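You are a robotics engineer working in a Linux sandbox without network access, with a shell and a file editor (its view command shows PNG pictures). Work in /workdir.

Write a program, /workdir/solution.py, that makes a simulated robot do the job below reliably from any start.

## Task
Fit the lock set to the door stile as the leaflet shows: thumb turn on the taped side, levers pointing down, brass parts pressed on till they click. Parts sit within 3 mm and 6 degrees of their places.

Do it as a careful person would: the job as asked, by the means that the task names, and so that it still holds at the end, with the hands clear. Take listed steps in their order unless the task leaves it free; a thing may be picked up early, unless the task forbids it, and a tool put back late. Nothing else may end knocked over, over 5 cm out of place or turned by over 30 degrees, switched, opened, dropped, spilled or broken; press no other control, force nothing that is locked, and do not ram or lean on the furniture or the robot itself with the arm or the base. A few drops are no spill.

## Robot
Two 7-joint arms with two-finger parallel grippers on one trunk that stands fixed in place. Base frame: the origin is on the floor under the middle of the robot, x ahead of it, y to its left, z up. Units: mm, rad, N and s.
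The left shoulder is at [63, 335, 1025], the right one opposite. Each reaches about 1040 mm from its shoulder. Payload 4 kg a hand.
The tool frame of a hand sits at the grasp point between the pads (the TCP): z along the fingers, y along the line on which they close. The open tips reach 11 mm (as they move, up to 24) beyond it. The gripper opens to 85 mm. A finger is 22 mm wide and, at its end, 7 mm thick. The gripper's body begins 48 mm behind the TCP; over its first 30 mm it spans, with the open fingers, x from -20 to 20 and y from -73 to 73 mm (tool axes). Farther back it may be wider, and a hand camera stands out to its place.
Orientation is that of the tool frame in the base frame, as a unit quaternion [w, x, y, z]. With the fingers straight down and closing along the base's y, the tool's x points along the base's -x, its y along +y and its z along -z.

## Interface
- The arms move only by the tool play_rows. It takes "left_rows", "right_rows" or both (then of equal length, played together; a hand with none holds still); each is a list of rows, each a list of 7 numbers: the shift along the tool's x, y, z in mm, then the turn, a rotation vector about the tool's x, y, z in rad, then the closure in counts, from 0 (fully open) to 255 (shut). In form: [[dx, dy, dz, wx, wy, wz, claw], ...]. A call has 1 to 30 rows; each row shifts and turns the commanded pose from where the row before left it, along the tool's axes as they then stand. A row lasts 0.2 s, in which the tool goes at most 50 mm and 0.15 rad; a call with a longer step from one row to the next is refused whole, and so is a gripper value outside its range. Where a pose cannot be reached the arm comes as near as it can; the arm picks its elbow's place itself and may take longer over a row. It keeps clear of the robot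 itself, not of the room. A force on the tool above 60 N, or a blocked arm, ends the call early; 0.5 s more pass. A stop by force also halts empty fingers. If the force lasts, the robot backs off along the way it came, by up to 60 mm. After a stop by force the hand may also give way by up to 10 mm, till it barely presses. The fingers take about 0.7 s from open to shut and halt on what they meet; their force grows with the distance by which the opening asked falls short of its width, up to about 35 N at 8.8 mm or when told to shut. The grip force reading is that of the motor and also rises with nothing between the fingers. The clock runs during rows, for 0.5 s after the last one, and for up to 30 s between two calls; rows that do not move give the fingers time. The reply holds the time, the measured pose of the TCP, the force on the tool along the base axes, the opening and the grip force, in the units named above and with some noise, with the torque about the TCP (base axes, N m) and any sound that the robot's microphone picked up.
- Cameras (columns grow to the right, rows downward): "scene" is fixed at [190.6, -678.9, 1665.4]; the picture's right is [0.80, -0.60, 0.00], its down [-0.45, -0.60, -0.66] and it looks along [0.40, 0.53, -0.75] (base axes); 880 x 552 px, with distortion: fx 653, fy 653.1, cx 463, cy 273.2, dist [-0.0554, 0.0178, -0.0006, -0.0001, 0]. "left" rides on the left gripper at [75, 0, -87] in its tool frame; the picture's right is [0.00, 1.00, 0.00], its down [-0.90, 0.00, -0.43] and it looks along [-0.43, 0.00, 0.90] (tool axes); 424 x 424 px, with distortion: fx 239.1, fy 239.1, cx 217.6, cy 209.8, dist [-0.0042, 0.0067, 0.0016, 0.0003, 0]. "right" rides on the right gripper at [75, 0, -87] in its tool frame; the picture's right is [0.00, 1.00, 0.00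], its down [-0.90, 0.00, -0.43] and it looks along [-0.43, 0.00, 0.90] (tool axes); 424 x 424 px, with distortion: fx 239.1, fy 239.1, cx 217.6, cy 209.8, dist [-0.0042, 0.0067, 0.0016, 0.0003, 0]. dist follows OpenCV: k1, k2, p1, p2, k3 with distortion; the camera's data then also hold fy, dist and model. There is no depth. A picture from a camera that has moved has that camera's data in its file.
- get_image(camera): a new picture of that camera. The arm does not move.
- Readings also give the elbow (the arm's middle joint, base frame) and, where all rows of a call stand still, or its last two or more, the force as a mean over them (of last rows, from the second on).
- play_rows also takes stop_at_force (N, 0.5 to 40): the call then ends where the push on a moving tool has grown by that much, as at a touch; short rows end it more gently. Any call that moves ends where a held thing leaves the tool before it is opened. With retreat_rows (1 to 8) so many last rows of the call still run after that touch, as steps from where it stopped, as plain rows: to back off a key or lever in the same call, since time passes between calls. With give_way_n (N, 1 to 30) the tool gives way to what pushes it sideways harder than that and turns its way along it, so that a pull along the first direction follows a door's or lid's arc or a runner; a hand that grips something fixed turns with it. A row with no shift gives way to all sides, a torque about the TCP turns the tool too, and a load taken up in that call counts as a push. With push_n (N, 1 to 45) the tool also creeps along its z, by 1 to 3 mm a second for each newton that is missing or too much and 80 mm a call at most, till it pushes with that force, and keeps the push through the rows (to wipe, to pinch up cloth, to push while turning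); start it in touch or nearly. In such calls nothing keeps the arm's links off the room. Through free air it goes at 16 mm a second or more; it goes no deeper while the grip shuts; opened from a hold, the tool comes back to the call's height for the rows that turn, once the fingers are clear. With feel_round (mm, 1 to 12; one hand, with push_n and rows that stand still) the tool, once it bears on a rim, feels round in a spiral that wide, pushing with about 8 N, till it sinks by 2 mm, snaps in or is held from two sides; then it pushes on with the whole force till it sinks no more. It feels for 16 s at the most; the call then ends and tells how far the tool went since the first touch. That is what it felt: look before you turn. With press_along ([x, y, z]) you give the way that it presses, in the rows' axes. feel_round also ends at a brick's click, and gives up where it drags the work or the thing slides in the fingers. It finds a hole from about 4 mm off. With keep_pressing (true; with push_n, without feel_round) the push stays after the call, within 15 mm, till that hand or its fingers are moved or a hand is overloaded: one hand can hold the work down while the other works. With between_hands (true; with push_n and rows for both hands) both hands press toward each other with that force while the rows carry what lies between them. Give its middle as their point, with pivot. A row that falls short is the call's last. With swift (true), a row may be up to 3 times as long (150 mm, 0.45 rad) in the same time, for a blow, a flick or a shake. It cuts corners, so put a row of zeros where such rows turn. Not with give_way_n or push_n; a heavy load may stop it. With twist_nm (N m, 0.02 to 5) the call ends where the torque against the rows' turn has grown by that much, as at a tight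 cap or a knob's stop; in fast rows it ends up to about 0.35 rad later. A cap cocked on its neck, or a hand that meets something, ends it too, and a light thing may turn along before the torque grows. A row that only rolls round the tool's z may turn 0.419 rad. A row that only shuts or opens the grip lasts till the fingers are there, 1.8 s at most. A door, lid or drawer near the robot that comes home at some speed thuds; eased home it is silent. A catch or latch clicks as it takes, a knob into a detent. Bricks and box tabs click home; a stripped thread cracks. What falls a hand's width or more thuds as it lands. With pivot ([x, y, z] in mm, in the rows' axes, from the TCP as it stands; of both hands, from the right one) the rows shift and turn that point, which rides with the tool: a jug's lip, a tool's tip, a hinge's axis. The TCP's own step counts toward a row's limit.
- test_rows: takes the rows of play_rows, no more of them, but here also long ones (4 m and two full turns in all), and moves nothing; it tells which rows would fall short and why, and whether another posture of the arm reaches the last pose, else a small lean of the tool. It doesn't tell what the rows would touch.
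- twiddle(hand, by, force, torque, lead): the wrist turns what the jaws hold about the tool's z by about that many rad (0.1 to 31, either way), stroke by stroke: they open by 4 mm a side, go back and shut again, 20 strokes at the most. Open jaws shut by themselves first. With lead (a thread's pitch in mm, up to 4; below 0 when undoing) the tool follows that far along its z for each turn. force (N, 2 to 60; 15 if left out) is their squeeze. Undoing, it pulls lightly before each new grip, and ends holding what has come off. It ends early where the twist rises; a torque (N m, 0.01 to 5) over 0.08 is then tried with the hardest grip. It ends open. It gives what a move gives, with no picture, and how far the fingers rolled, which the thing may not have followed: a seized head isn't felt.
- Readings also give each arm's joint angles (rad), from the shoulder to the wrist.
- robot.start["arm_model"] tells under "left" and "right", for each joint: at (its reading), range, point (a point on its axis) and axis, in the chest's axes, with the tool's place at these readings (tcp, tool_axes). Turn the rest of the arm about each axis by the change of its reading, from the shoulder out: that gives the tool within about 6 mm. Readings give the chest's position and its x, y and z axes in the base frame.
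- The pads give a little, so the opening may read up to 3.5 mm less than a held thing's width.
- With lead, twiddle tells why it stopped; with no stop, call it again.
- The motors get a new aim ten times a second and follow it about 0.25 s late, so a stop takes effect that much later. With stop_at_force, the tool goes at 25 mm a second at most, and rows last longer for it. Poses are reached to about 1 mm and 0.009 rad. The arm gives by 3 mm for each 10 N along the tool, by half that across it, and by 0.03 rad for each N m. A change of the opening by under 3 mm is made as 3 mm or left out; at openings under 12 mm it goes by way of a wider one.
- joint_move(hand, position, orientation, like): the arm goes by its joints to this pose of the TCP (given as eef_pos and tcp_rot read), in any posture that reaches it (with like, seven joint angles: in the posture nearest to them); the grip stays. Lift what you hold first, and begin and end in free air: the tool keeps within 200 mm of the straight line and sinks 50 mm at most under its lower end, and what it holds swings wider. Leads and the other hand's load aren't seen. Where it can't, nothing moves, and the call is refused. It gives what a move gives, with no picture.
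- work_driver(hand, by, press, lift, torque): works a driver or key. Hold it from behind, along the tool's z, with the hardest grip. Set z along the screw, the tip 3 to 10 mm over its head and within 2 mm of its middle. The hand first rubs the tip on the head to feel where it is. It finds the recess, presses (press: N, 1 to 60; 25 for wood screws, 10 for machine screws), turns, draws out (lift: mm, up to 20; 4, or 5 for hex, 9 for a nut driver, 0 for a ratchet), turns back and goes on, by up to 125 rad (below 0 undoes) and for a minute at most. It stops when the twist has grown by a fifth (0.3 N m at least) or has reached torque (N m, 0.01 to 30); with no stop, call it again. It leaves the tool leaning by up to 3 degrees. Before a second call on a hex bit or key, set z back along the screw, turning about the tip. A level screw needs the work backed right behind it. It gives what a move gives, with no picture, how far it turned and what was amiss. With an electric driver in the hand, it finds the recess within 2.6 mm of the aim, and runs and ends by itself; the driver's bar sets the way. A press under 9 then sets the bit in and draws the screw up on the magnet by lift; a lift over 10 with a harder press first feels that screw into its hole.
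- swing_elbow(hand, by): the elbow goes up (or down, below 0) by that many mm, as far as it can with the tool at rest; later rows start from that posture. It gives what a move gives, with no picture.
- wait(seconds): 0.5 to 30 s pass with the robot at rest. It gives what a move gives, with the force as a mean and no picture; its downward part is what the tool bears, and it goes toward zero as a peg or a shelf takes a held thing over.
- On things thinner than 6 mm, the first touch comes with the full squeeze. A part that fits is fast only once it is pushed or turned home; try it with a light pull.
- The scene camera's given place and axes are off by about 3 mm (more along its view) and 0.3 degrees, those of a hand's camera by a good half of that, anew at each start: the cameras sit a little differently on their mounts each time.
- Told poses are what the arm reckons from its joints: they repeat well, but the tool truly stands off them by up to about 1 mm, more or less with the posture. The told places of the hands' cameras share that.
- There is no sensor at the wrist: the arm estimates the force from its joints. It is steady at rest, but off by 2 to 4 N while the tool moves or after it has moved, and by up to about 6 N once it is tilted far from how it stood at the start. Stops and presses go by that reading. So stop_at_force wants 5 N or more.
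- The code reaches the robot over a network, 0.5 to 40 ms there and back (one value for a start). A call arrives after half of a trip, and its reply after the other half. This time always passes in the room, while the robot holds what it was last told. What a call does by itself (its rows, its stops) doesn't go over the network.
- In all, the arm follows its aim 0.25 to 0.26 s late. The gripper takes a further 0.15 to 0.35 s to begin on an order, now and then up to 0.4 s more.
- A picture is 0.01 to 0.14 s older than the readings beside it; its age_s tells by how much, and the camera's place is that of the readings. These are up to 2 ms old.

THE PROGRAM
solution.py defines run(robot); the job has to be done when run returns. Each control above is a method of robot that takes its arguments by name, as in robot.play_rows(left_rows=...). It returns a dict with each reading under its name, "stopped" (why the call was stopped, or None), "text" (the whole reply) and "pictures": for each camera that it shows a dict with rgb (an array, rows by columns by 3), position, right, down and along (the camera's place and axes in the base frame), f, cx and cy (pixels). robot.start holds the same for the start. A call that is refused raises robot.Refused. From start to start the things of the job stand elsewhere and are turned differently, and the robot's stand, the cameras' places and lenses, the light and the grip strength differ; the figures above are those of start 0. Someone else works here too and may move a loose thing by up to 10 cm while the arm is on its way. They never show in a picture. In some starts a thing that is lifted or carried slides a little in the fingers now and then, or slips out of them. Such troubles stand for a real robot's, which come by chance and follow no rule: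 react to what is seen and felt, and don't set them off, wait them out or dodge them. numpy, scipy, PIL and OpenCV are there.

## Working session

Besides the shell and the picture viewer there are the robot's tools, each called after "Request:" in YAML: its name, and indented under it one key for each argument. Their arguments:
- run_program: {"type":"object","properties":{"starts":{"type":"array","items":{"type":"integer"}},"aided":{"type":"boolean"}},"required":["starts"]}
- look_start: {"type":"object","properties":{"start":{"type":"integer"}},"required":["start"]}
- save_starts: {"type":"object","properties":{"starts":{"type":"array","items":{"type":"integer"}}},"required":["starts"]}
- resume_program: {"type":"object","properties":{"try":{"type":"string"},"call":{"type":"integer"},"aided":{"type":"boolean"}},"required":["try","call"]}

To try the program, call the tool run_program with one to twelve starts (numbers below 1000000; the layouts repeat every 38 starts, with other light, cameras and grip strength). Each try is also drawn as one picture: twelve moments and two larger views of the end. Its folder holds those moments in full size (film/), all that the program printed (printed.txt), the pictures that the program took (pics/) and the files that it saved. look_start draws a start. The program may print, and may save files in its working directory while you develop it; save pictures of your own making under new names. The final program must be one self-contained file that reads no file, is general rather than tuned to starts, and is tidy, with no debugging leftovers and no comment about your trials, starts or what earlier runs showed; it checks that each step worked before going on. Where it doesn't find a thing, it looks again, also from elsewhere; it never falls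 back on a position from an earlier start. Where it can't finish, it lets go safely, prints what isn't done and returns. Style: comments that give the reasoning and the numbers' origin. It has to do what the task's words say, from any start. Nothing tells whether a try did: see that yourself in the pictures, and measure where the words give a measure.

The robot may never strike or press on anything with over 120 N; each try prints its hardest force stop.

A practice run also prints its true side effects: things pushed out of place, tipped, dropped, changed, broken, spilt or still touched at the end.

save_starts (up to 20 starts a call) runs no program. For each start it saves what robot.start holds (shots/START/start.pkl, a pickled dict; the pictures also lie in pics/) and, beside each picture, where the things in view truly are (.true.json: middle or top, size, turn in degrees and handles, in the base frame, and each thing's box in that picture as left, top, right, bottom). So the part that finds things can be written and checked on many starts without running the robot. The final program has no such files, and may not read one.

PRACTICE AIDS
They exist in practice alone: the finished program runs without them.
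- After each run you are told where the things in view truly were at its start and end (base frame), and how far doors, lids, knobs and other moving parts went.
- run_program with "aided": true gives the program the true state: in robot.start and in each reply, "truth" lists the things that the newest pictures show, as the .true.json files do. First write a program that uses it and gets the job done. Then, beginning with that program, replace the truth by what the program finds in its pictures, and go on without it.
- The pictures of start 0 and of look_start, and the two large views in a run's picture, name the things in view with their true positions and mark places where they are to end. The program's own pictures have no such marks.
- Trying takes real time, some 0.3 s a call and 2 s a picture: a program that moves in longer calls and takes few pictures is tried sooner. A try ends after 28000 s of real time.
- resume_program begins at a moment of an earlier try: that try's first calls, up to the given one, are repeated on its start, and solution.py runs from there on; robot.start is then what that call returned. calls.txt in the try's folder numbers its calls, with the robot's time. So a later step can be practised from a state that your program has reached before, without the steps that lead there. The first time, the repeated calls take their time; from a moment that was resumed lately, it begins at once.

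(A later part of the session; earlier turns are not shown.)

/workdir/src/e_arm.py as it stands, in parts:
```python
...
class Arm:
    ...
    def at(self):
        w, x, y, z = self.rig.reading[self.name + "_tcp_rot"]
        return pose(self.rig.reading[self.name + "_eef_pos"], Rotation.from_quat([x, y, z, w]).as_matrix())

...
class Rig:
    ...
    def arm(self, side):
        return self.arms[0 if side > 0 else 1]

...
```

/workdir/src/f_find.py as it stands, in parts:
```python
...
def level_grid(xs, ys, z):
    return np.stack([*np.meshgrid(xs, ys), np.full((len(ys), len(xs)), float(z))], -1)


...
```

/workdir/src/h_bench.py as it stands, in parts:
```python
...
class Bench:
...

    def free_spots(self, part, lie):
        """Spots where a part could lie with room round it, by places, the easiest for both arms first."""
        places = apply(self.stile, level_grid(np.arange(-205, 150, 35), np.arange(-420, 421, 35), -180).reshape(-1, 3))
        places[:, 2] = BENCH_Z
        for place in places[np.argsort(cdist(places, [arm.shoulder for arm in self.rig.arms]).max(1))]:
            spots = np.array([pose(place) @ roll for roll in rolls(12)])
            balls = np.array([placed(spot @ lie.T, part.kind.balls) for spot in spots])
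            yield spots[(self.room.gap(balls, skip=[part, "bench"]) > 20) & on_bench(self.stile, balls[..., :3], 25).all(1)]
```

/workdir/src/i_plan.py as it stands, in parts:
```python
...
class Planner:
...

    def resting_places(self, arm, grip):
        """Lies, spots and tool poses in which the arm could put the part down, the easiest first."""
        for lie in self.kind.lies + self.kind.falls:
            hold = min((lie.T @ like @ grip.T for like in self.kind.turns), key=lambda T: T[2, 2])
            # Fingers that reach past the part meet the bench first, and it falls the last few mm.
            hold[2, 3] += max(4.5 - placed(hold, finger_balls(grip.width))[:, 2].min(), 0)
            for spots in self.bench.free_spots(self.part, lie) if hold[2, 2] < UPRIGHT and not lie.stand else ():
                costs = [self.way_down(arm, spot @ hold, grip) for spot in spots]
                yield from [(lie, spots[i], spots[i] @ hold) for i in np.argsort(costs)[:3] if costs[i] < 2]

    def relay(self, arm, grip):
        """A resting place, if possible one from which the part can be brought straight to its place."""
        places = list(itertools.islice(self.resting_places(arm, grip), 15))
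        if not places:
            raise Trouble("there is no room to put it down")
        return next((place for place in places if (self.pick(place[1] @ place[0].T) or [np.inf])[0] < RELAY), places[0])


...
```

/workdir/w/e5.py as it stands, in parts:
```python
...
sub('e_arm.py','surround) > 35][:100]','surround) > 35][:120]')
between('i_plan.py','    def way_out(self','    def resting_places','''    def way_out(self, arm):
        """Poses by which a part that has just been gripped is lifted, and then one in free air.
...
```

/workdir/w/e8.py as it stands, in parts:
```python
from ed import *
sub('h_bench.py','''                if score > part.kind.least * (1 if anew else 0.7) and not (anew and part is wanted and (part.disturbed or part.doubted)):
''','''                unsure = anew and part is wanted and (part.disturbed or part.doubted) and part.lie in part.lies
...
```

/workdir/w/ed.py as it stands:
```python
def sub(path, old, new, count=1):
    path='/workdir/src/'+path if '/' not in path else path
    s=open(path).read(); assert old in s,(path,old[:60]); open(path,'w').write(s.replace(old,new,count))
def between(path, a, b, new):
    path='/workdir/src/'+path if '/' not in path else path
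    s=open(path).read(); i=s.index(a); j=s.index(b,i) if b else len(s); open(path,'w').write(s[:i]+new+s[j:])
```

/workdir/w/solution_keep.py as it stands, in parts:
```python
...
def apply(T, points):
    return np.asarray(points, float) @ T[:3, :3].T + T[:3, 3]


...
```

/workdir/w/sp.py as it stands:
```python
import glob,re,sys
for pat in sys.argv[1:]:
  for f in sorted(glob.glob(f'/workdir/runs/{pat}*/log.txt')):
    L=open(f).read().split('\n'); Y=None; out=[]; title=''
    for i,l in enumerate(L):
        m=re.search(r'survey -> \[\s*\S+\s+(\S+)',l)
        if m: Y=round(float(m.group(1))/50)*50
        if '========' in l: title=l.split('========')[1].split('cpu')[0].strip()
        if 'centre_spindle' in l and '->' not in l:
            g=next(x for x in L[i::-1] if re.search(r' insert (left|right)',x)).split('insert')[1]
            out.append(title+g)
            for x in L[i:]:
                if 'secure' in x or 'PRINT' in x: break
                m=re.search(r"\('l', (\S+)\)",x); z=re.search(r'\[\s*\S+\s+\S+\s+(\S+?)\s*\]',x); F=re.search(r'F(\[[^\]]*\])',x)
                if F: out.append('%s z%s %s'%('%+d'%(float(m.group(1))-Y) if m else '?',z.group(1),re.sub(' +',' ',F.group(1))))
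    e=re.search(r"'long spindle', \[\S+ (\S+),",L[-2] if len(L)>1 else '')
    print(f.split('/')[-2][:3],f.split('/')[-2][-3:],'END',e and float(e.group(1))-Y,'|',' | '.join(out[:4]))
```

```bash
cd /workdir/w; cat > e9.py <<'EOF'
from ed import *
sub('h_bench.py','''    def free_spots(self, part, lie):
        """Spots where a part could lie with room round it, by places, the easiest for both arms first."""
        places = apply(self.stile, level_grid(np.arange(-205, 150, 35), np.arange(-420, 421, 35), -180).reshape(-1, 3))
''','''    def free_spots(self, part, lie, side):
        """Spots on one side where a part could lie with room round it, by places, the easiest for both arms first."""
        places = apply(self.stile, level_grid(np.arange(-150, 150, 35), side * np.arange(105, 421, 35), -180).reshape(-1, 3))
''')
sub('i_plan.py','def resting_places(self, arm, grip):','def resting_places(self, arm, grip, side):')
sub('i_plan.py','self.bench.free_spots(self.part, lie)','self.bench.free_spots(self.part, lie, side)')
sub('i_plan.py','''        """A resting place, if possible one from which the part can be brought straight to its place."""
        places = list(itertools.islice(self.resting_places(arm, grip), 15))
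''','''        """A resting place, if possible on this side of the stile and one from which the part can go straight on."""
        near = np.sign(arm.at[1, 3] - self.bench.stile[1, 3])
        places = [place for side in (near, -near) for place in itertools.islice(self.resting_places(arm, grip, side), 15)]
''')
EOF
python e9.py;  ./build.sh w/log.py; (H=1 timeout 280 python mock.py 3 15 16 17 > l1.txt 2>&1 &) ; H=1 timeout 280 python mock.py 30 35 36 37 8; cat l1.txt
```

```text
30 sim 975 cpu 32 lo:349/34/11 sh:146/18/1 fa:278/9/3 in:137/13/0 th:161/21/0 ro:178/22/0 le:232/45/1
   lo left [-0.7  0.9 -1.4  1.7  1.2  0.9 -1. ] -> [ 0.3  0.8 -1.   1.   1.2  1.3 -1.2] [ 10. 334.  32.] [ 29.  60. 170.] top 170 risk 3
   le left [ 1.   1.1  0.8  0.6 -0.8  1.4 -0.8] -> [ 0.9  0.7  0.4  0.7 -0.1  1.1 -0.5] [ -81. -150.  -33.] [ 60. -23. 213.] top 213 risk 3
   le left [ 0.9  0.7  0.4  0.7 -0.1  1.1 -0.5] -> [ 0.7  0.8 -0.1  1.2  0.4  0.6 -0.3] [ 60. -23. 213.] [ 27. -72.  63.] top 213 risk 3
35 sim 934 cpu 33 lo:350/22/12 sh:146/18/0 fa:278/9/3 in:195/17/0 th:147/18/0 ro:142/27/0 le:393/45/7
36 sim 988 cpu 30 lo:349/28/10 sh:146/15/0 fa:280/13/2 in:154/19/0 th:148/11/0 ro:195/28/3 le:200/42/1
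   ro left [ 1.   0.7 -0.4  1.   1.   1.2 -1.8] -> [ 0.2  0.8 -0.5  0.9  0.7  1.1 -1.6] [-116. -124.  156.] [142. 189. 120.] top 156 risk 6
   le left [ 1.   0.9  0.8  0.7 -0.3  0.9  0.1] -> [ 1.   0.8  0.   1.4  1.9  0.4 -0.6] [ 85. -96. 133.] [   3. -155.   80.] top 133 risk 7
37 sim 885 cpu 32 lo:350/20/10 sh:146/8/0 fa:278/8/3 in:136/16/0 th:147/12/1 ro:336/32/10 le:313/44/9
8 sim 904 cpu 28 lo:350/21/11 sh:143/7/0 fa:280/10/3 in:136/12/0 th:147/12/0 ro:165/30/5 le:159/44/0
   lo right [-0.3  0.8 -1.4  1.7  1.2  1.  -1. ] -> [-1.2  0.7 -1.9  1.8  1.1  1.1 -0.9] [ 48. 260.  80.] [ 29. -60. 170.] top 170 risk 5
   ro left [ 1.   1.2 -1.1  0.7  1.4  1.4 -1.2] -> [ 0.4  1.  -0.9  1.6 -0.1  0.9  0.5] [-193.  -80.  -44.] [-338.  159.  -67.] top -44 risk 47
   ro left [ 0.4  1.  -0.9  1.6 -0.1  0.9  0.5] -> [-0.1  0.6 -0.5  1.1 -0.   1.5  1.2] [-338.  159.  -67.] [ 50. 446. 161.] top 161 risk 8
3 sim 1016 cpu 48 lo:350/31/13 sh:146/15/0 fa:278/11/4 in:147/16/0 th:147/15/0 ro:341/44/59 le:153/53/1
15 sim 975 cpu 31 lo:349/25/13 sh:164/17/0 fa:280/11/3 in:169/9/0 th:147/19/0 ro:308/35/3 le:176/60/1
   th right [ 0.7  0.9 -0.4  1.   0.   0.7  1.6] -> [-0.2  0.8 -0.5  1.5 -1.2  1.2  2.1] [-62. 282.  64.] [ 25. -70. 165.] top 165 risk 4
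16 sim 937 cpu 27 lo:349/30/10 sh:146/18/0 fa:280/10/3 in:136/17/0 th:345/12/6 ro:160/30/1 le:146/45/0
17 sim 908 cpu 30 lo:349/25/11 sh:148/9/0 fa:278/18/2 in:159/9/0 th:147/18/0 ro:158/37/0 le:168/36/0
```

```bash
cd /workdir && wc -l src/*.py solution.py && cat w/build.sh && cat w/log.py | head -80
```

```text
    81 src/a_geom.py
   274 src/c_vision.py
   135 src/d_models.py
   553 src/e_arm.py
   213 src/f_find.py
   190 src/g_parts.py
   197 src/h_bench.py
   169 src/i_plan.py
    92 src/i_watch.py
   425 src/j_job.py
  2443 solution.py
  4772 total
#!/bin/bash
# build.sh [experiment.py]: concatenates the sources, plus an experiment that overrides run()
cd /workdir; cat src/[a-z]_*.py "$@" > solution.py; python3 -m py_compile solution.py


# ======== development logging (never part of the final program) ========
import time as _time, pickle as _pickle, traceback as _tb, builtins as _b
np.set_printoptions(precision=1, suppress=True, linewidth=200)
_LOG = open("log.txt", "w"); _S = {"n": 0, "depth": 0, "rig": None, "pics": [], "job": None}
def L(*a):
    r = _S["rig"]
    _b.print("%4d %5.0f %s" % (_S["n"], r.reading["time"] if r else 0, " " * _S["depth"]) + " ".join(str(x) for x in a), file=_LOG, flush=True)
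def print(*a):
    L("PRINT", *a); _b.print("[%d]" % _S["n"], *a)
def _d(D): return "%s %s" % (D[:3, 3], rotvec(D) / DEG)
def _wrap(cls, name, before=None, after=None):
    f = getattr(cls, name)
    def g(*a, **k):
        if before: L(name, before(*a, **k))
        _S["depth"] += 1
        try: r = f(*a, **k)
        finally: _S["depth"] -= 1
        if after: L(name, "->", after(r, *a, **k))
        return r
    setattr(cls, name, g)
_order = Rig.order
def _order2(self, arm, control, **a):
    _S["rig"] = self; _S["n"] += 1
    try: return _order(self, arm, control, **a)
    except self.robot.Refused as e: _S["n"] -= 1; L("REFUSED", str(e)[:40], arm.name, np.round(arm.joints,2).tolist(), np.round(a.get("like", 0),2).tolist(), np.round(arm.other.joints,2).tolist()); raise
    finally:
        r = self.reading
        if r.get("truth"): _S["truth"] = r["truth"]
        if r.get("heard") or (r.get("stopped") and "as was asked" not in r["stopped"]): L("#", arm.name, control, r.get("heard"), r.get("stopped"))
        if "feel_round" in a: L("#", [l for l in r["text"].split("\n") if not l.startswith(("left_", "right_", "chest", "time", "stops so"))])
Rig.order = _order2
_picture = Rig.picture
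def _picture2(self, c):
    _S["rig"] = self; _S["n"] += 1; r = self.robot.get_image(camera=c); _S["truth"] = r.get("truth"); return r["pictures"][c]
Rig.picture = _picture2
_view = Arm.view
def _view2(self, p):
    v = _view(self, p); job = _S["job"]; v.n = len(_S["pics"])
    _S["pics"].append(dict(n=_S["n"], arm=self.name, frame=v.frame, tool=v.screens[0][1], width=self.width, stile=job.bench.stile, truth=_S.get("truth"),
        parts=[(q.kind.name, q.at, q.held if q.arm is self else None, q.place) for q in job.bench.parts]))
    _pickle.dump(_S["pics"], open("views.pkl", "wb")); return v
Arm.view = _view2
def _truth(part):
    t = [q for q in (_S.get("truth") or []) if isinstance(q, dict) and q.get("name", "").endswith(part.kind.name)]
    return [(q["centre"], q["yaw"], q["tilt"]) for q in t]
def _grip(p): return "%s w%.0f #%d" % (p.arm.name, p.grip.width, p.kind.grips.index(p.grip)) if p.arm else "-"
_wrap(Job, "do", lambda s, st: "======== " + st.title + " cpu %.0f" % _time.process_time())
_wrap(Bench, "survey", None, lambda r, s: "%s leaflet %s " % (_d(s.stile), None if s.leaflet is None else s.leaflet[:2, 3]) + " ".join("%s%s" % (p.kind.name, None if p.at is None else p.spot[:2, 3]) for p in s.parts))
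_wrap(Bench, "find", lambda s, p: p.last, lambda r, s, p: (p.spot[:2, 3], (p.kind.lies + p.kind.falls).index(p.lie), _truth(p)))
_wrap(Bench, "refresh", None, lambda r, s, v, p, anew: ("pic%d" % v.n, None if p.at is None else (p.spot[:3, 3], round(yaw_of(p.spot) / DEG)), _truth(p)))
_wrap(Bench, "gauge", None, lambda r, s, p, v: (len(v), p.at[:3, 3], round(np.arcsin(p.at[2, 2]) / DEG, 1), _truth(p)))
_sighting = Bench.sighting
def _sighting2(self, kind, lie, chart, spot, twins):
    r = _sighting(self, kind, lie, chart, spot, twins)
    if r[1] > 0.2 or _S["depth"] > 2: L("sight", kind.name, (kind.lies + kind.falls + [lie]).index(lie), r[0][:2, 3], "%.2f" % r[1])
    return r
Bench.sighting = _sighting2
_wrap(Planner, "pick", None, lambda r, s, at: r and "%.1f %s #%d z%s" % (r[0], r[1].name, s.kind.grips.index(r[2]), r[3][:3, 2]))
_wrap(Job, "pick", lambda s, p, pl: "", lambda r, s, p, pl: _grip(p))
_wrap(Job, "grasp", None, lambda r, s, p, arm, g, at: "width %.1f F%s off %s" % (arm.width, arm.force, _d(p.held @ g.T)))
_C={'lock':(0,0,-30),'faceplate':(0,0,-1.5),'long spindle':(0,0,0),'short spindle':(0,0,0),'indicator':(0,0,10.5),'thumb turn':(0,0,18.2),'rose':(0,0,5),'lever':(-45,0,29)}
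_S["cases"]=[]
def _case(**k): _S["cases"].append(k); _pickle.dump(_S["cases"], open("cases.pkl", "wb"))
def _near(part, p):
    t = _truth(part); return min(t, key=lambda t: np.linalg.norm(t[0] - p)) if t else None
_hp = held_pose
def held_pose(part, view, tool, slack, screens):
    r = _hp(part, view, tool, slack, screens); held = inv(tool) @ r; c = _C[part.kind.name]; t = _near(part, apply(r, c))
    _case(f="held", pic=view.n, kind=part.kind.name, width=part.grip.width, armw=part.arm.width, held=part.held, tool=tool, at=part.arm.at, slack=slack, stile=screens[0][1] if screens else None, truth=t, out=held, nominal=inv(part.grip.T))
    L("held_pose pic%d w%.1f off %s %s" % (view.n, part.arm.width, _d(held @ part.grip.T), _S["fits"]), "" if t is None else "err %s tilt %s/%.0f" % (apply(inv(part.arm.at), t[0]) - apply(held, c), t[2], np.arccos(np.clip(r[2, 2], -1, 1)) / DEG))
    return r
_so = stands_out
def stands_out(bench, part):
    r = "lost"
    try: r = _so(bench, part); return r
    finally:
        t = _near(part, part.last); n = len(_S["pics"]) - 1
        _case(f="out", pic=n, kind=part.kind.name, place=part.place, truth=t, out=r, hands=[(a.name, a.at, a.width) for a in bench.rig.arms])
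```

```bash
cd /workdir && w/build.sh w/log.py && cp -r src src_bak11 && wc -l solution.py
```

```text
2443 solution.py
```

Request:
run_program:
  starts: [557,558,559,560,561,562,563,564,565,566,567,573]
  aided: true

```text
start 557: the program ran to its end; ended at 1167 s after 708 calls; force stops 0; side effects: none; picture: runs/056_start557/film.png
truly, at the start (base frame, mm): mortise lock middle [556.0, 271.0, 799.0], turned -109.0 degrees; long spindle middle [483.0, -435.0, 764.0], turned -74.0 degrees; short spindle middle [426.0, -452.0, 763.0], turned -74.0 degrees; lock faceplate middle [541.0, -418.0, 761.0], turned 16.0 degrees; lever rose middle [362.0, 257.0, 745.0], turned -136.0 degrees; lever rose middle [604.0, -198.0, 745.0], turned 145.0 degrees; red indicator middle [651.0, 129.0, 750.0], turned -168.0 degrees; thumb turn middle [510.0, -135.0, 758.0], turned -104.0 degrees; door lever middle [477.0, 71.0, 749.0], turned -175.0 degrees; door lever middle [378.0, -241.0, 749.0], turned 159.0 degrees
truly, at the end (base frame, mm): mortise lock middle [520.0, -50.0, 887.0], turned -90.0 degrees; lock faceplate middle [520.0, -50.0, 919.0], turned -90.0 degrees; lever rose middle [481.0, -23.0, 863.0], turned -180.0 degrees; lever rose middle [481.0, -77.0, 863.0], turned 180.0 degrees; red indicator middle [559.0, -17.0, 863.0], turned 0.0 degrees; thumb turn middle [559.0, -91.0, 863.0], turned -176.0 degrees; door lever middle [481.0, 11.0, 818.0], turned -178.0 degrees; door lever middle [482.0, -111.0, 818.0], turned 0.0 degrees; parts rest middle [488.0, -433.0, 750.0], turned -74.0 degrees; lock holder middle [556.0, 271.0, 760.0], turned -109.0 degrees
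[708] The lock set is fitted.
time 1167.2 calls 708 cpu 75

start 558: the program ran to its end; ended at 1215 s after 750 calls; force stops 0; side effects: none; picture: runs/056_start558/film.png
truly, at the start (base frame, mm): mortise lock middle [513.0, 274.0, 799.0], turned -70.0 degrees; long spindle middle [529.0, -392.0, 764.0], turned -121.0 degrees; short spindle middle [478.0, -362.0, 763.0], turned -121.0 degrees; lock faceplate middle [581.0, -423.0, 761.0], turned -31.0 degrees; lever rose middle [446.0, -69.0, 745.0], turned -110.0 degrees; lever rose middle [651.0, -223.0, 745.0], turned -80.0 degrees; red indicator middle [403.0, 59.0, 750.0], turned 6.0 degrees; thumb turn middle [660.0, -140.0, 758.0], turned 132.0 degrees; door lever middle [557.0, 69.0, 749.0], turned 157.0 degrees; door lever middle [470.0, -219.0, 749.0], turned -177.0 degrees; parts rest middle [534.0, -395.0, 750.0], turned -121.0 degrees
truly, at the end (base frame, mm): mortise lock middle [620.0, -50.0, 887.0], turned -90.0 degrees; lock faceplate middle [620.0, -50.0, 919.0], turned -90.0 degrees; lever rose middle [581.0, -77.0, 863.0], turned 0.0 degrees; thumb turn middle [659.0, -91.0, 863.0], turned 175.0 degrees; door lever middle [581.0, 11.0, 818.0], turned -179.0 degrees; door lever middle [582.0, -111.0, 818.0], turned 0.0 degrees; lock holder middle [512.0, 276.0, 760.0], turned -70.0 degrees; parts rest middle [534.0, -395.0, 750.0], turned -121.0 degrees
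[749] The lock set is fitted.
time 1214.6 calls 749 cpu 74

start 559: the program ran to its end; ended at 1497 s after 852 calls; force stops 0; side effects: none; picture: runs/056_start559/film.png
truly, at the start (base frame, mm): mortise lock middle [554.0, 425.0, 799.0], turned -88.0 degrees; long spindle middle [605.0, -405.0, 764.0], turned -95.0 degrees; short spindle middle [545.0, -400.0, 763.0], turned -95.0 degrees; lock faceplate middle [665.0, -410.0, 761.0], turned -5.0 degrees; lever rose middle [351.0, 154.0, 745.0], turned 165.0 degrees; lever rose middle [393.0, -262.0, 745.0], turned 159.0 degrees; red indicator middle [411.0, 259.0, 750.0], turned 52.0 degrees; thumb turn middle [547.0, -152.0, 758.0], turned -20.0 degrees; door lever middle [459.0, 150.0, 749.0], turned -168.0 degrees; door lever middle [578.0, -255.0, 749.0], turned -179.0 degrees; lock holder middle [554.0, 425.0, 760.0], turned -88.0 degrees
truly, at the end (base frame, mm): mortise lock middle [570.0, 1.0, 887.0], turned -90.0 degrees; lock faceplate middle [570.0, 1.0, 919.0], turned -90.0 degrees; lever rose middle [531.0, 27.0, 863.0], turned 0.0 degrees; lever rose middle [531.0, -27.0, 863.0], turned 0.0 degrees; red indicator middle [609.0, 33.0, 863.0], turned 0.0 degrees; thumb turn middle [609.0, -40.0, 863.0], turned 4.0 degrees; door lever middle [531.0, 61.0, 818.0], turned -1.0 degrees; door lever middle [531.0, -60.0, 818.0], turned 2.0 degrees; lock holder middle [554.0, 425.0, 760.0], turned -88.0 degrees
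[299] indicator: it slipped out of the fingers
[750] right lever: it slipped out of the fingers
[851] The lock set is fitted.
time 1496.7 calls 851 cpu 112

start 560: the program ran to its end; ended at 1230 s after 763 calls; force stops 0; side effects: none; picture: runs/056_start560/film.png
truly, at the start (base frame, mm): mortise lock middle [501.0, 251.0, 799.0], turned -83.0 degrees; long spindle middle [492.0, -480.0, 764.0], turned -108.0 degrees; short spindle middle [435.0, -462.0, 763.0], turned -108.0 degrees; lock faceplate middle [549.0, -499.0, 761.0], turned -18.0 degrees; lever rose middle [490.0, 121.0, 745.0], turned -110.0 degrees; lever rose middle [681.0, -244.0, 745.0], turned 101.0 degrees; red indicator middle [453.0, -73.0, 750.0], turned 131.0 degrees; thumb turn middle [453.0, -285.0, 758.0], turned 160.0 degrees; door lever middle [644.0, 7.0, 749.0], turned 145.0 degrees; door lever middle [564.0, -254.0, 749.0], turned -169.0 degrees; lock holder middle [501.0, 251.0, 760.0], turned -83.0 degrees
truly, at the end (base frame, mm): mortise lock middle [620.0, -100.0, 887.0], turned -90.0 degrees; lock faceplate middle [620.0, -100.0, 919.0], turned -90.0 degrees; lever rose middle [581.0, -73.0, 863.0], turned -180.0 degrees; lever rose middle [581.0, -127.0, 863.0], turned 0.0 degrees; red indicator middle [659.0, -67.0, 863.0], turned 0.0 degrees; thumb turn middle [659.0, -140.0, 863.0], turned 179.0 degrees; door lever middle [581.0, -39.0, 818.0], turned -165.0 degrees; door lever middle [581.0, -160.0, 818.0], turned 26.0 degrees; parts rest middle [496.0, -482.0, 750.0], turned -108.0 degrees; lock holder middle [501.0, 252.0, 760.0], turned -83.0 degrees
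[763] The lock set is fitted.
time 1230.1 calls 763 cpu 77

start 561: the program ran to its end; ended at 1214 s after 739 calls; force stops 0; side effects: none; picture: runs/056_start561/film.png
truly, at the start (base frame, mm): mortise lock middle [669.0, 472.0, 799.0], turned -120.0 degrees; long spindle middle [494.0, -341.0, 764.0], turned -76.0 degrees; short spindle middle [436.0, -355.0, 763.0], turned -76.0 degrees; lock faceplate middle [553.0, -327.0, 761.0], turned 14.0 degrees; lever rose middle [693.0, 155.0, 745.0], turned -158.0 degrees; lever rose middle [598.0, -50.0, 745.0], turned -170.0 degrees; red indicator middle [610.0, 324.0, 750.0], turned -22.0 degrees; thumb turn middle [526.0, -32.0, 758.0], turned -115.0 degrees; door lever middle [481.0, 191.0, 749.0], turned -158.0 degrees; door lever middle [418.0, -98.0, 749.0], turned 148.0 degrees
truly, at the end (base frame, mm): mortise lock middle [570.0, 50.0, 887.0], turned -90.0 degrees; lock faceplate middle [570.0, 50.0, 919.0], turned -90.0 degrees; lever rose middle [531.0, 77.0, 863.0], turned 0.0 degrees; lever rose middle [531.0, 23.0, 863.0], turned 0.0 degrees; red indicator middle [609.0, 83.0, 863.0], turned 180.0 degrees; thumb turn middle [609.0, 9.0, 863.0], turned -177.0 degrees; door lever middle [531.0, 111.0, 818.0], turned -178.0 degrees; door lever middle [532.0, -11.0, 818.0], turned 0.0 degrees; parts rest middle [499.0, -340.0, 750.0], turned -76.0 degrees
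[567] left lever: it slipped out of the fingers
[738] The lock set is fitted.
time 1214.1 calls 738 cpu 82

start 562: the program ran to its end; ended at 1149 s after 751 calls; force stops 0; side effects: none; picture: runs/056_start562/film.png
truly, at the start (base frame, mm): mortise lock middle [589.0, 364.0, 799.0], turned -128.0 degrees; long spindle middle [429.0, -418.0, 764.0], turned -100.0 degrees; short spindle middle [370.0, -408.0, 763.0], turned -100.0 degrees; lock faceplate middle [488.0, -429.0, 761.0], turned -10.0 degrees; lever rose middle [601.0, 187.0, 745.0], turned -150.0 degrees; lever rose middle [382.0, -120.0, 745.0], turned 123.0 degrees; red indicator middle [451.0, 117.0, 750.0], turned -28.0 degrees; thumb turn middle [538.0, -102.0, 758.0], turned -10.0 degrees; door lever middle [612.0, 77.0, 749.0], turned -172.0 degrees; door lever middle [572.0, -177.0, 749.0], turned 172.0 degrees; lock holder middle [589.0, 364.0, 760.0], turned -128.0 degrees
truly, at the end (base frame, mm): mortise lock middle [570.0, -50.0, 887.0], turned -90.0 degrees; long spindle middle [531.0, -51.0, 863.0], turned 90.0 degrees; lock faceplate middle [570.0, -50.0, 919.0], turned -90.0 degrees; lever rose middle [531.0, -23.0, 863.0], turned 0.0 degrees; lever rose middle [531.0, -77.0, 863.0], turned 0.0 degrees; red indicator middle [609.0, -17.0, 863.0], turned 180.0 degrees; thumb turn middle [609.0, -91.0, 863.0], turned 4.0 degrees; door lever middle [531.0, 11.0, 818.0], turned -2.0 degrees; door lever middle [531.0, -111.0, 818.0], turned 179.0 degrees; parts rest middle [434.0, -419.0, 750.0], turned -100.0 degrees; lock holder middle [589.0, 364.0, 760.0], turned -128.0 degrees
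[751] The lock set is fitted.
time 1149.2 calls 751 cpu 77

start 563: the program ran to its end; ended at 995 s after 644 calls; force stops 0; side effects: none; picture: runs/056_start563/film.png
truly, at the start (base frame, mm): mortise lock middle [542.0, 406.0, 799.0], turned -82.0 degrees; long spindle middle [554.0, -298.0, 764.0], turned -70.0 degrees; short spindle middle [497.0, -319.0, 763.0], turned -70.0 degrees; lock faceplate middle [610.0, -277.0, 761.0], turned 20.0 degrees; lever rose middle [450.0, 260.0, 745.0], turned -31.0 degrees; lever rose middle [601.0, -51.0, 745.0], turned 16.0 degrees; red indicator middle [766.0, 315.0, 750.0], turned -90.0 degrees; thumb turn middle [401.0, 19.0, 758.0], turned -27.0 degrees; door lever middle [610.0, 220.0, 749.0], turned -148.0 degrees; door lever middle [533.0, -136.0, 749.0], turned 178.0 degrees
truly, at the end (base frame, mm): mortise lock middle [570.0, 100.0, 887.0], turned -90.0 degrees; long spindle middle [531.0, 101.0, 863.0], turned 90.0 degrees; lock faceplate middle [570.0, 100.0, 919.0], turned -90.0 degrees; lever rose middle [531.0, 127.0, 863.0], turned 180.0 degrees; lever rose middle [531.0, 73.0, 863.0], turned 180.0 degrees; red indicator middle [609.0, 133.0, 863.0], turned 0.0 degrees; thumb turn middle [609.0, 59.0, 863.0], turned 1.0 degrees; door lever middle [480.0, 332.0, 758.0], turned -141.0 degrees; door lever middle [533.0, -136.0, 749.0], turned 178.0 degrees; lock holder middle [540.0, 418.0, 760.0], turned -89.0 degrees
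[423] right rose: it slipped out of the fingers
[638] left lever: it slipped out of the fingers
[639] Stopped: it slipped out of the fingers
[644] Not done: right lever, left lever
time 994.6 calls 644 cpu 71

start 564: the program ran to its end; ended at 639 s after 355 calls; force stops 0; side effects: none; picture: runs/056_start564/film.png
truly, at the start (base frame, mm): mortise lock middle [683.0, 410.0, 799.0], turned -69.0 degrees; long spindle middle [614.0, -368.0, 764.0], turned -111.0 degrees; short spindle middle [558.0, -347.0, 763.0], turned -111.0 degrees; lock faceplate middle [670.0, -389.0, 761.0], turned -21.0 degrees; lever rose middle [459.0, 324.0, 745.0], turned 8.0 degrees; lever rose middle [796.0, 188.0, 745.0], turned -81.0 degrees; red indicator middle [572.0, 155.0, 750.0], turned -60.0 degrees; thumb turn middle [758.0, -90.0, 758.0], turned -12.0 degrees; door lever middle [583.0, 255.0, 749.0], turned -179.0 degrees; door lever middle [610.0, -85.0, 749.0], turned 157.0 degrees; lock holder middle [683.0, 410.0, 760.0], turned -69.0 degrees
truly, at the end (base frame, mm): mortise lock middle [620.0, 50.0, 887.0], turned -90.0 degrees; long spindle middle [581.0, 50.0, 863.0], turned 90.0 degrees; short spindle middle [659.0, 49.0, 863.0], turned 90.0 degrees; lock faceplate middle [620.0, 50.0, 919.0], turned -90.0 degrees; lever rose middle [459.0, 324.0, 745.0], turned 8.0 degrees; lever rose middle [796.0, 188.0, 745.0], turned -81.0 degrees; red indicator middle [572.0, 155.0, 750.0], turned -60.0 degrees; thumb turn middle [758.0, -90.0, 758.0], turned -12.0 degrees; door lever middle [583.0, 255.0, 749.0], turned -179.0 degrees; door lever middle [610.0, -85.0, 749.0], turned 157.0 degrees
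[352] faceplate: it wasn't found
[353] Stopped: the faceplate couldn't be fitted
[355] Not done: faceplate, indicator, thumb turn, right rose, left rose, right lever, left lever
time 639.0 calls 355 cpu 84

start 565: the program ran to its end; ended at 1144 s after 717 calls; force stops 0; side effects: none; picture: runs/056_start565/film.png
truly, at the start (base frame, mm): mortise lock middle [678.0, 200.0, 799.0], turned -68.0 degrees; long spindle middle [528.0, -430.0, 764.0], turned -99.0 degrees; short spindle middle [469.0, -421.0, 763.0], turned -99.0 degrees; lock faceplate middle [588.0, -439.0, 761.0], turned -9.0 degrees; lever rose middle [524.0, 276.0, 745.0], turned -48.0 degrees; lever rose middle [630.0, -272.0, 745.0], turned 95.0 degrees; red indicator middle [630.0, -11.0, 750.0], turned 90.0 degrees; thumb turn middle [430.0, -132.0, 758.0], turned 80.0 degrees; door lever middle [505.0, 136.0, 749.0], turned 177.0 degrees; door lever middle [527.0, -258.0, 749.0], turned 174.0 degrees
truly, at the end (base frame, mm): mortise lock middle [620.0, -100.0, 887.0], turned -90.0 degrees; long spindle middle [581.0, -100.0, 863.0], turned 90.0 degrees; lock faceplate middle [620.0, -100.0, 919.0], turned -90.0 degrees; lever rose middle [581.0, -73.0, 863.0], turned 180.0 degrees; lever rose middle [581.0, -127.0, 863.0], turned 180.0 degrees; red indicator middle [659.0, -67.0, 863.0], turned 0.0 degrees; thumb turn middle [659.0, -141.0, 863.0], turned 177.0 degrees; door lever middle [582.0, -39.0, 818.0], turned 0.0 degrees; door lever middle [581.0, -161.0, 818.0], turned 1.0 degrees; parts rest middle [533.0, -431.0, 750.0], turned -99.0 degrees
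[717] The lock set is fitted.
time 1143.7 calls 717 cpu 77

start 566: the program ran to its end; ended at 1279 s after 774 calls; force stops 0; side effects: none; picture: runs/056_start566/film.png
truly, at the start (base frame, mm): mortise lock middle [640.0, 434.0, 799.0], turned -79.0 degrees; long spindle middle [609.0, -389.0, 764.0], turned -99.0 degrees; short spindle middle [550.0, -380.0, 763.0], turned -99.0 degrees; lock faceplate middle [668.0, -399.0, 761.0], turned -9.0 degrees; lever rose middle [701.0, 249.0, 745.0], turned 78.0 degrees; lever rose middle [401.0, -118.0, 745.0], turned -42.0 degrees; red indicator middle [647.0, 117.0, 750.0], turned 115.0 degrees; thumb turn middle [385.0, -200.0, 758.0], turned 57.0 degrees; door lever middle [520.0, 261.0, 749.0], turned 148.0 degrees; door lever middle [540.0, -161.0, 749.0], turned -178.0 degrees
truly, at the end (base frame, mm): mortise lock middle [570.0, 0.0, 887.0], turned -90.0 degrees; long spindle middle [531.0, -1.0, 863.0], turned 90.0 degrees; lock faceplate middle [570.0, 0.0, 919.0], turned -90.0 degrees; lever rose middle [531.0, 27.0, 863.0], turned 0.0 degrees; lever rose middle [531.0, -27.0, 863.0], turned -180.0 degrees; red indicator middle [609.0, 33.0, 863.0], turned 0.0 degrees; thumb turn middle [609.0, -41.0, 863.0], turned -2.0 degrees; door lever middle [531.0, 61.0, 818.0], turned -1.0 degrees; door lever middle [531.0, -61.0, 818.0], turned 3.0 degrees
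[648] left lever: it slipped out of the fingers
[682] left lever: it slipped out of the fingers
[774] The lock set is fitted.
time 1279.2 calls 774 cpu 91

start 567: the program ran to its end; ended at 1235 s after 775 calls; force stops 0; side effects: none; picture: runs/056_start567/film.png
truly, at the start (base frame, mm): mortise lock middle [482.0, 303.0, 799.0], turned -117.0 degrees; long spindle middle [669.0, -465.0, 764.0], turned -110.0 degrees; short spindle middle [612.0, -444.0, 763.0], turned -110.0 degrees; lock faceplate middle [725.0, -485.0, 761.0], turned -20.0 degrees; lever rose middle [820.0, -7.0, 745.0], turned 68.0 degrees; lever rose middle [508.0, -417.0, 745.0], turned -7.0 degrees; red indicator middle [583.0, 3.0, 750.0], turned 88.0 degrees; thumb turn middle [597.0, -177.0, 758.0], turned -153.0 degrees; door lever middle [589.0, 139.0, 749.0], turned 154.0 degrees; door lever middle [573.0, -298.0, 749.0], turned -170.0 degrees; lock holder middle [482.0, 303.0, 760.0], turned -117.0 degrees
truly, at the end (base frame, mm): mortise lock middle [620.0, -100.0, 887.0], turned -90.0 degrees; long spindle middle [581.0, -97.0, 863.0], turned 90.0 degrees; lock faceplate middle [620.0, -100.0, 919.0], turned -90.0 degrees; lever rose middle [581.0, -73.0, 863.0], turned 180.0 degrees; lever rose middle [581.0, -127.0, 863.0], turned -180.0 degrees; red indicator middle [659.0, -67.0, 863.0], turned 0.0 degrees; thumb turn middle [659.0, -140.0, 863.0], turned -178.0 degrees; door lever middle [582.0, -39.0, 818.0], turned 0.0 degrees; door lever middle [581.0, -160.0, 818.0], turned 4.0 degrees; lock holder middle [483.0, 304.0, 760.0], turned -116.0 degrees
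[775] The lock set is fitted.
time 1235.3 calls 775 cpu 75

start 573: the program ran to its end; ended at 1545 s after 924 calls; force stops 0; side effects: none; picture: runs/056_start573/film.png
truly, at the start (base frame, mm): mortise lock middle [607.0, 121.0, 799.0], turned -53.0 degrees; long spindle middle [553.0, -702.0, 764.0], turned -53.0 degrees; short spindle middle [506.0, -738.0, 763.0], turned -53.0 degrees; lock faceplate middle [601.0, -666.0, 761.0], turned 37.0 degrees; lever rose middle [570.0, -443.0, 745.0], turned -134.0 degrees; lever rose middle [367.0, -375.0, 745.0], turned -72.0 degrees; red indicator middle [531.0, -228.0, 750.0], turned -169.0 degrees; thumb turn middle [347.0, -645.0, 758.0], turned -118.0 degrees; door lever middle [513.0, -137.0, 749.0], turned 170.0 degrees; door lever middle [374.0, -511.0, 749.0], turned 149.0 degrees; lock holder middle [607.0, 121.0, 760.0], turned -53.0 degrees; parts rest middle [557.0, -699.0, 750.0], turned -53.0 degrees; leaflet middle [783.0, -489.0, 873.0], turned -91.0 degrees
truly, at the end (base frame, mm): mortise lock middle [520.0, -300.0, 887.0], turned -90.0 degrees; lock faceplate middle [520.0, -300.0, 919.0], turned -90.0 degrees; lever rose middle [481.0, -327.0, 863.0], turned 0.0 degrees; lever rose middle [481.0, -273.0, 863.0], turned 0.0 degrees; red indicator middle [559.0, -267.0, 863.0], turned 180.0 degrees; thumb turn middle [559.0, -341.0, 863.0], turned -3.0 degrees; door lever middle [481.0, -239.0, 818.0], turned -169.0 degrees; door lever middle [480.0, -361.0, 818.0], turned 180.0 degrees
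[214] faceplate: it slipped out of the fingers
[296] indicator: it slipped out of the fingers
[330] indicator: it slipped out of the fingers
[801] right lever: it slipped out of the fingers
[924] The lock set is fitted.
time 1544.6 calls 924 cpu 142
```

```bash
cd /workdir && python w/sp.py 056; tail -n 45 runs/056_start563/log.txt | cut -c1-260
```

```text
056 557 END 0.0 | right lever right w19 #2 | +4 z1.9 [-0.4 0.3 -0.4] | +0 z5.7 [-0.2 -5.5 3.1] | +0 z0.2 [-1. -0.7 0.2]
056 558 END -3.0 | right lever right w19 #3 | +4 z3.1 [-1.1 0.2 0.6] | -3 z5.4 [ 0.4 -5.2 3.1] | -3 z0.4 [ 2.5 -3.2 19.9]
056 559 END -1.0 | right lever right w19 #3 | +4 z3.2 [ 1.5 -0.7 -0.6] | -1 z5.7 [ 2.1 -8.1 2. ] | -1 z-0.1 [ 5.1 -5.9 16.7]
056 560 END 2.0 | right lever right w19 #3 | +4 z2.9 [-0.6 -0.3 0.2] | +0 z5. [ 1.8 -6. 2.9] | +2 z0.1 [ 0.5 -1.6 19.1]
056 561 END 0.0 | right lever right w19 #3 | +4 z2.3 [-0.9 0.9 1.2] | -1 z3.8 [-1.5 -5.5 3.4] | +0 z-1.4 [-1.3 -2.8 19.9]
056 562 END -1.0 | left lever left w19 #3 | -4 z3.6 [-0.7 -2.6 1.8] | -1 z1.9 [ 2.2 -11.8 4.1] | -1 z-0.3 [ 2.2 -5.9 0.2]
056 563 END 1.0 | 
056 564 END 0.0 | 
056 565 END 0.0 | left lever left w19 #3 | -4 z2.7 [-1.2 -0.7 -0.6] | +1 z3.9 [ 1.3 -7.2 4.9] | +0 z1.4 [ 0.5 -1.3 4.3]
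056 566 END -1.0 | left lever left w19 #3 | -4 z3.9 [1.1 0. 1.4] | +1 z2.9 [-0.7 -4. 2.2] | -1 z0.3 [-0.1 -2.6 0.7]
056 567 END 3.0 | left lever left w19 #3 | -3 z2. [-1.2 0.1 1.1] | +3 z1.6 [-2.1 -7.7 4.8] | +3 z1.1 [-3.6 -3.3 4.7]
056 573 END -2.0 | right lever right w19 #1 | +4 z3.4 [-1.4 -0.5 1.9] | -3 z5.5 [ -0.4 -10.3 5.3] | -2 z0.6 [-1.2 -7.5 20.1]
 558   856   back_up 
 561   867    travel -> right [532. -64. 866.] q[-0.3  1.1 -0.4  1.7 -1.2  1.1 -0.4]
 563   868    sight stile pic79 [569.8 100.2 919.6] [ 0. -0.  0.] 0.67
 572   878    tare -> [ 0.3 -2.6 -0.4] right at [530.5   2.1 864.8] F[0. 0. 0.] w0.0
 573   880    creep -> False right at [530.3  19.8 865. ] F[-0.3 -0.1  0.2] w0.0
 584   890   tare -> [ 1.  -1.5 -0.3] [ 0.1  0.  37. ] [-0.2  0.1 -0.1] F[0. 0. 0.] w49.6 [('l', 101.0), ('s', 99.0)]
 585   892   creep -> True [ 0.2 -0.5  1.5] [-0.2  0.1 -0.1] F[0.1 0.6 0.2] w49.6 [('l', 101.0), ('s', 99.0)]
 586   895   push -> 24 [ 0.6 -0.4 -1.2] [-0.5 -0.2 -0.1] F[-0.1 -0.8  2.9] w48.8 [('l', 101.0), ('s', 99.0)]
 587   898   push -> 38 [ 0.5 -0.4 -1.4] [-0.1 -0.1  0.1] F[-0.2  1.1  3.9] w48.8 [('l', 101.0), ('s', 99.0)]
 589   902  secure 
 593   912   travel -> right [495.  91. 981.] q[ 0.8  0.6 -0.   1.4  0.   0.9  0. ]
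 595   913   sight stile pic80 [570.1  99.3 920. ] [-0.4 -0.   0. ] 0.8
 595   913   stands_out pic80 0.4 [0.57, 0.57] ([531.0, 128.0, 863.0], 180.0, 90)
 597   916   travel -> left [532. 235. 867.] q[-1.   1.4 -1.1  1.6 -0.2  1.   2. ]
 599   916   sight stile pic81 [569.9  98.  921.6] [-0.1  0.1 -0.1] 0.7
 603   922   tare -> [ 1.3 -2.6  0.8] left at [530.8 168.7 866.4] F[0. 0. 0.] w20.0
 604   923   creep -> False left at [531.6 157.9 866.4] F[-0.7  8.  -1.3] w20.0
 605   925    # left play_rows snap stopped in row 6 (left hand): the force on the tool changed by as much as was asked; the commanded pose now lies on the row's line, as far along as the tool got
 605   925   push -> 24 left at [531.4 157.1 867. ] F[-1.6  7.8 -0.1] w20.0
 606   925   # left play_rows None stopped in row 1 (left hand): the held thing left the tool; the commanded pose is now the measured one
 607   927  secure 
 608   928   travel -> right [495.  91. 981.] q[ 0.8  0.6 -0.   1.4  0.   0.9  0. ]
 610   929   sight stile pic82 [570.1  99.4 919.9] [-0.4 -0.  -0. ] 0.8
 610   929   stands_out pic82 0.3 [0.53, 0.53] ([531.0, 127.0, 863.0], 180.0, 90)
 610   929 do ======== left lever cpu 66
 610   929  pick 
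 610   929   pick -> 7.0 right #11 z[ 0.2  0.1 -1. ]
 611   933   travel -> left [ 380.  390. 1150.] q[-1.4  0.2 -1.5  1.5  0.2  1.6  2.5]
 613   937   travel -> right [566. 213. 885.] q[ 0.9  1.1  0.   0.6  0.   1.2 -0.3]
 615   938    sight lever 0 [610.8 219.5] 0.69
 615   938   refresh -> ('pic83', (array([610.8, 219.5, 739.5]), 32), [([610.0, 220.0, 749.0], -148.0, 90), ([533.0, -136.0, 749.0], 178.0, 90)])
 619   943    sight lever 0 [610.7 219.3] 0.69
 619   943   refresh -> ('pic84', (array([610.7, 219.3, 739.2]), 32), [([610.0, 220.0, 749.0], -148.0, 90), ([533.0, -136.0, 749.0], 178.0, 90)])
 621   947   creep -> False right at [586.3 226.4 766.5] F[ 0.   1.7 -0.1] w30.7
 632   958   grasp -> width 18.9 F[-2.6 -1.1 -0.2] off [0.2 0.  0.1] [ 0. -0.  0.]
 634   961  pick -> right w19 #11
 634   961  hand_over 
 638   973    # right joint_move thud, thud stopped (right hand): the held thing left the tool; the commanded pose is now the measured one
 638   973  PRINT left lever: it slipped out of the fingers
 638   973  recover 
 639   974   # right play_rows None stopped in row 1 (right hand): the held thing left the tool; the commanded pose is now the measured one
 639   974 PRINT Stopped: it slipped out of the fingers
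 644   995 travel -> right [ 380. -390. 1150.] q[-1.4  0.2 -1.5  1.5  0.2  1.6  2.5]
 644   995 PRINT Not done: right lever, left lever
 644   995 END [('mortise lock', [570.0, 100.0, 887.0]), ('long spindle', [531.0, 101.0, 863.0]), ('short spindle', [609.0, 99.0, 863.0]), ('lock faceplate', [570.0, 100.0, 919.0]), ('lever rose', [531.0, 127.0, 863.0]), ('lever rose', [531.0, 73.0, 863.0]), (
```

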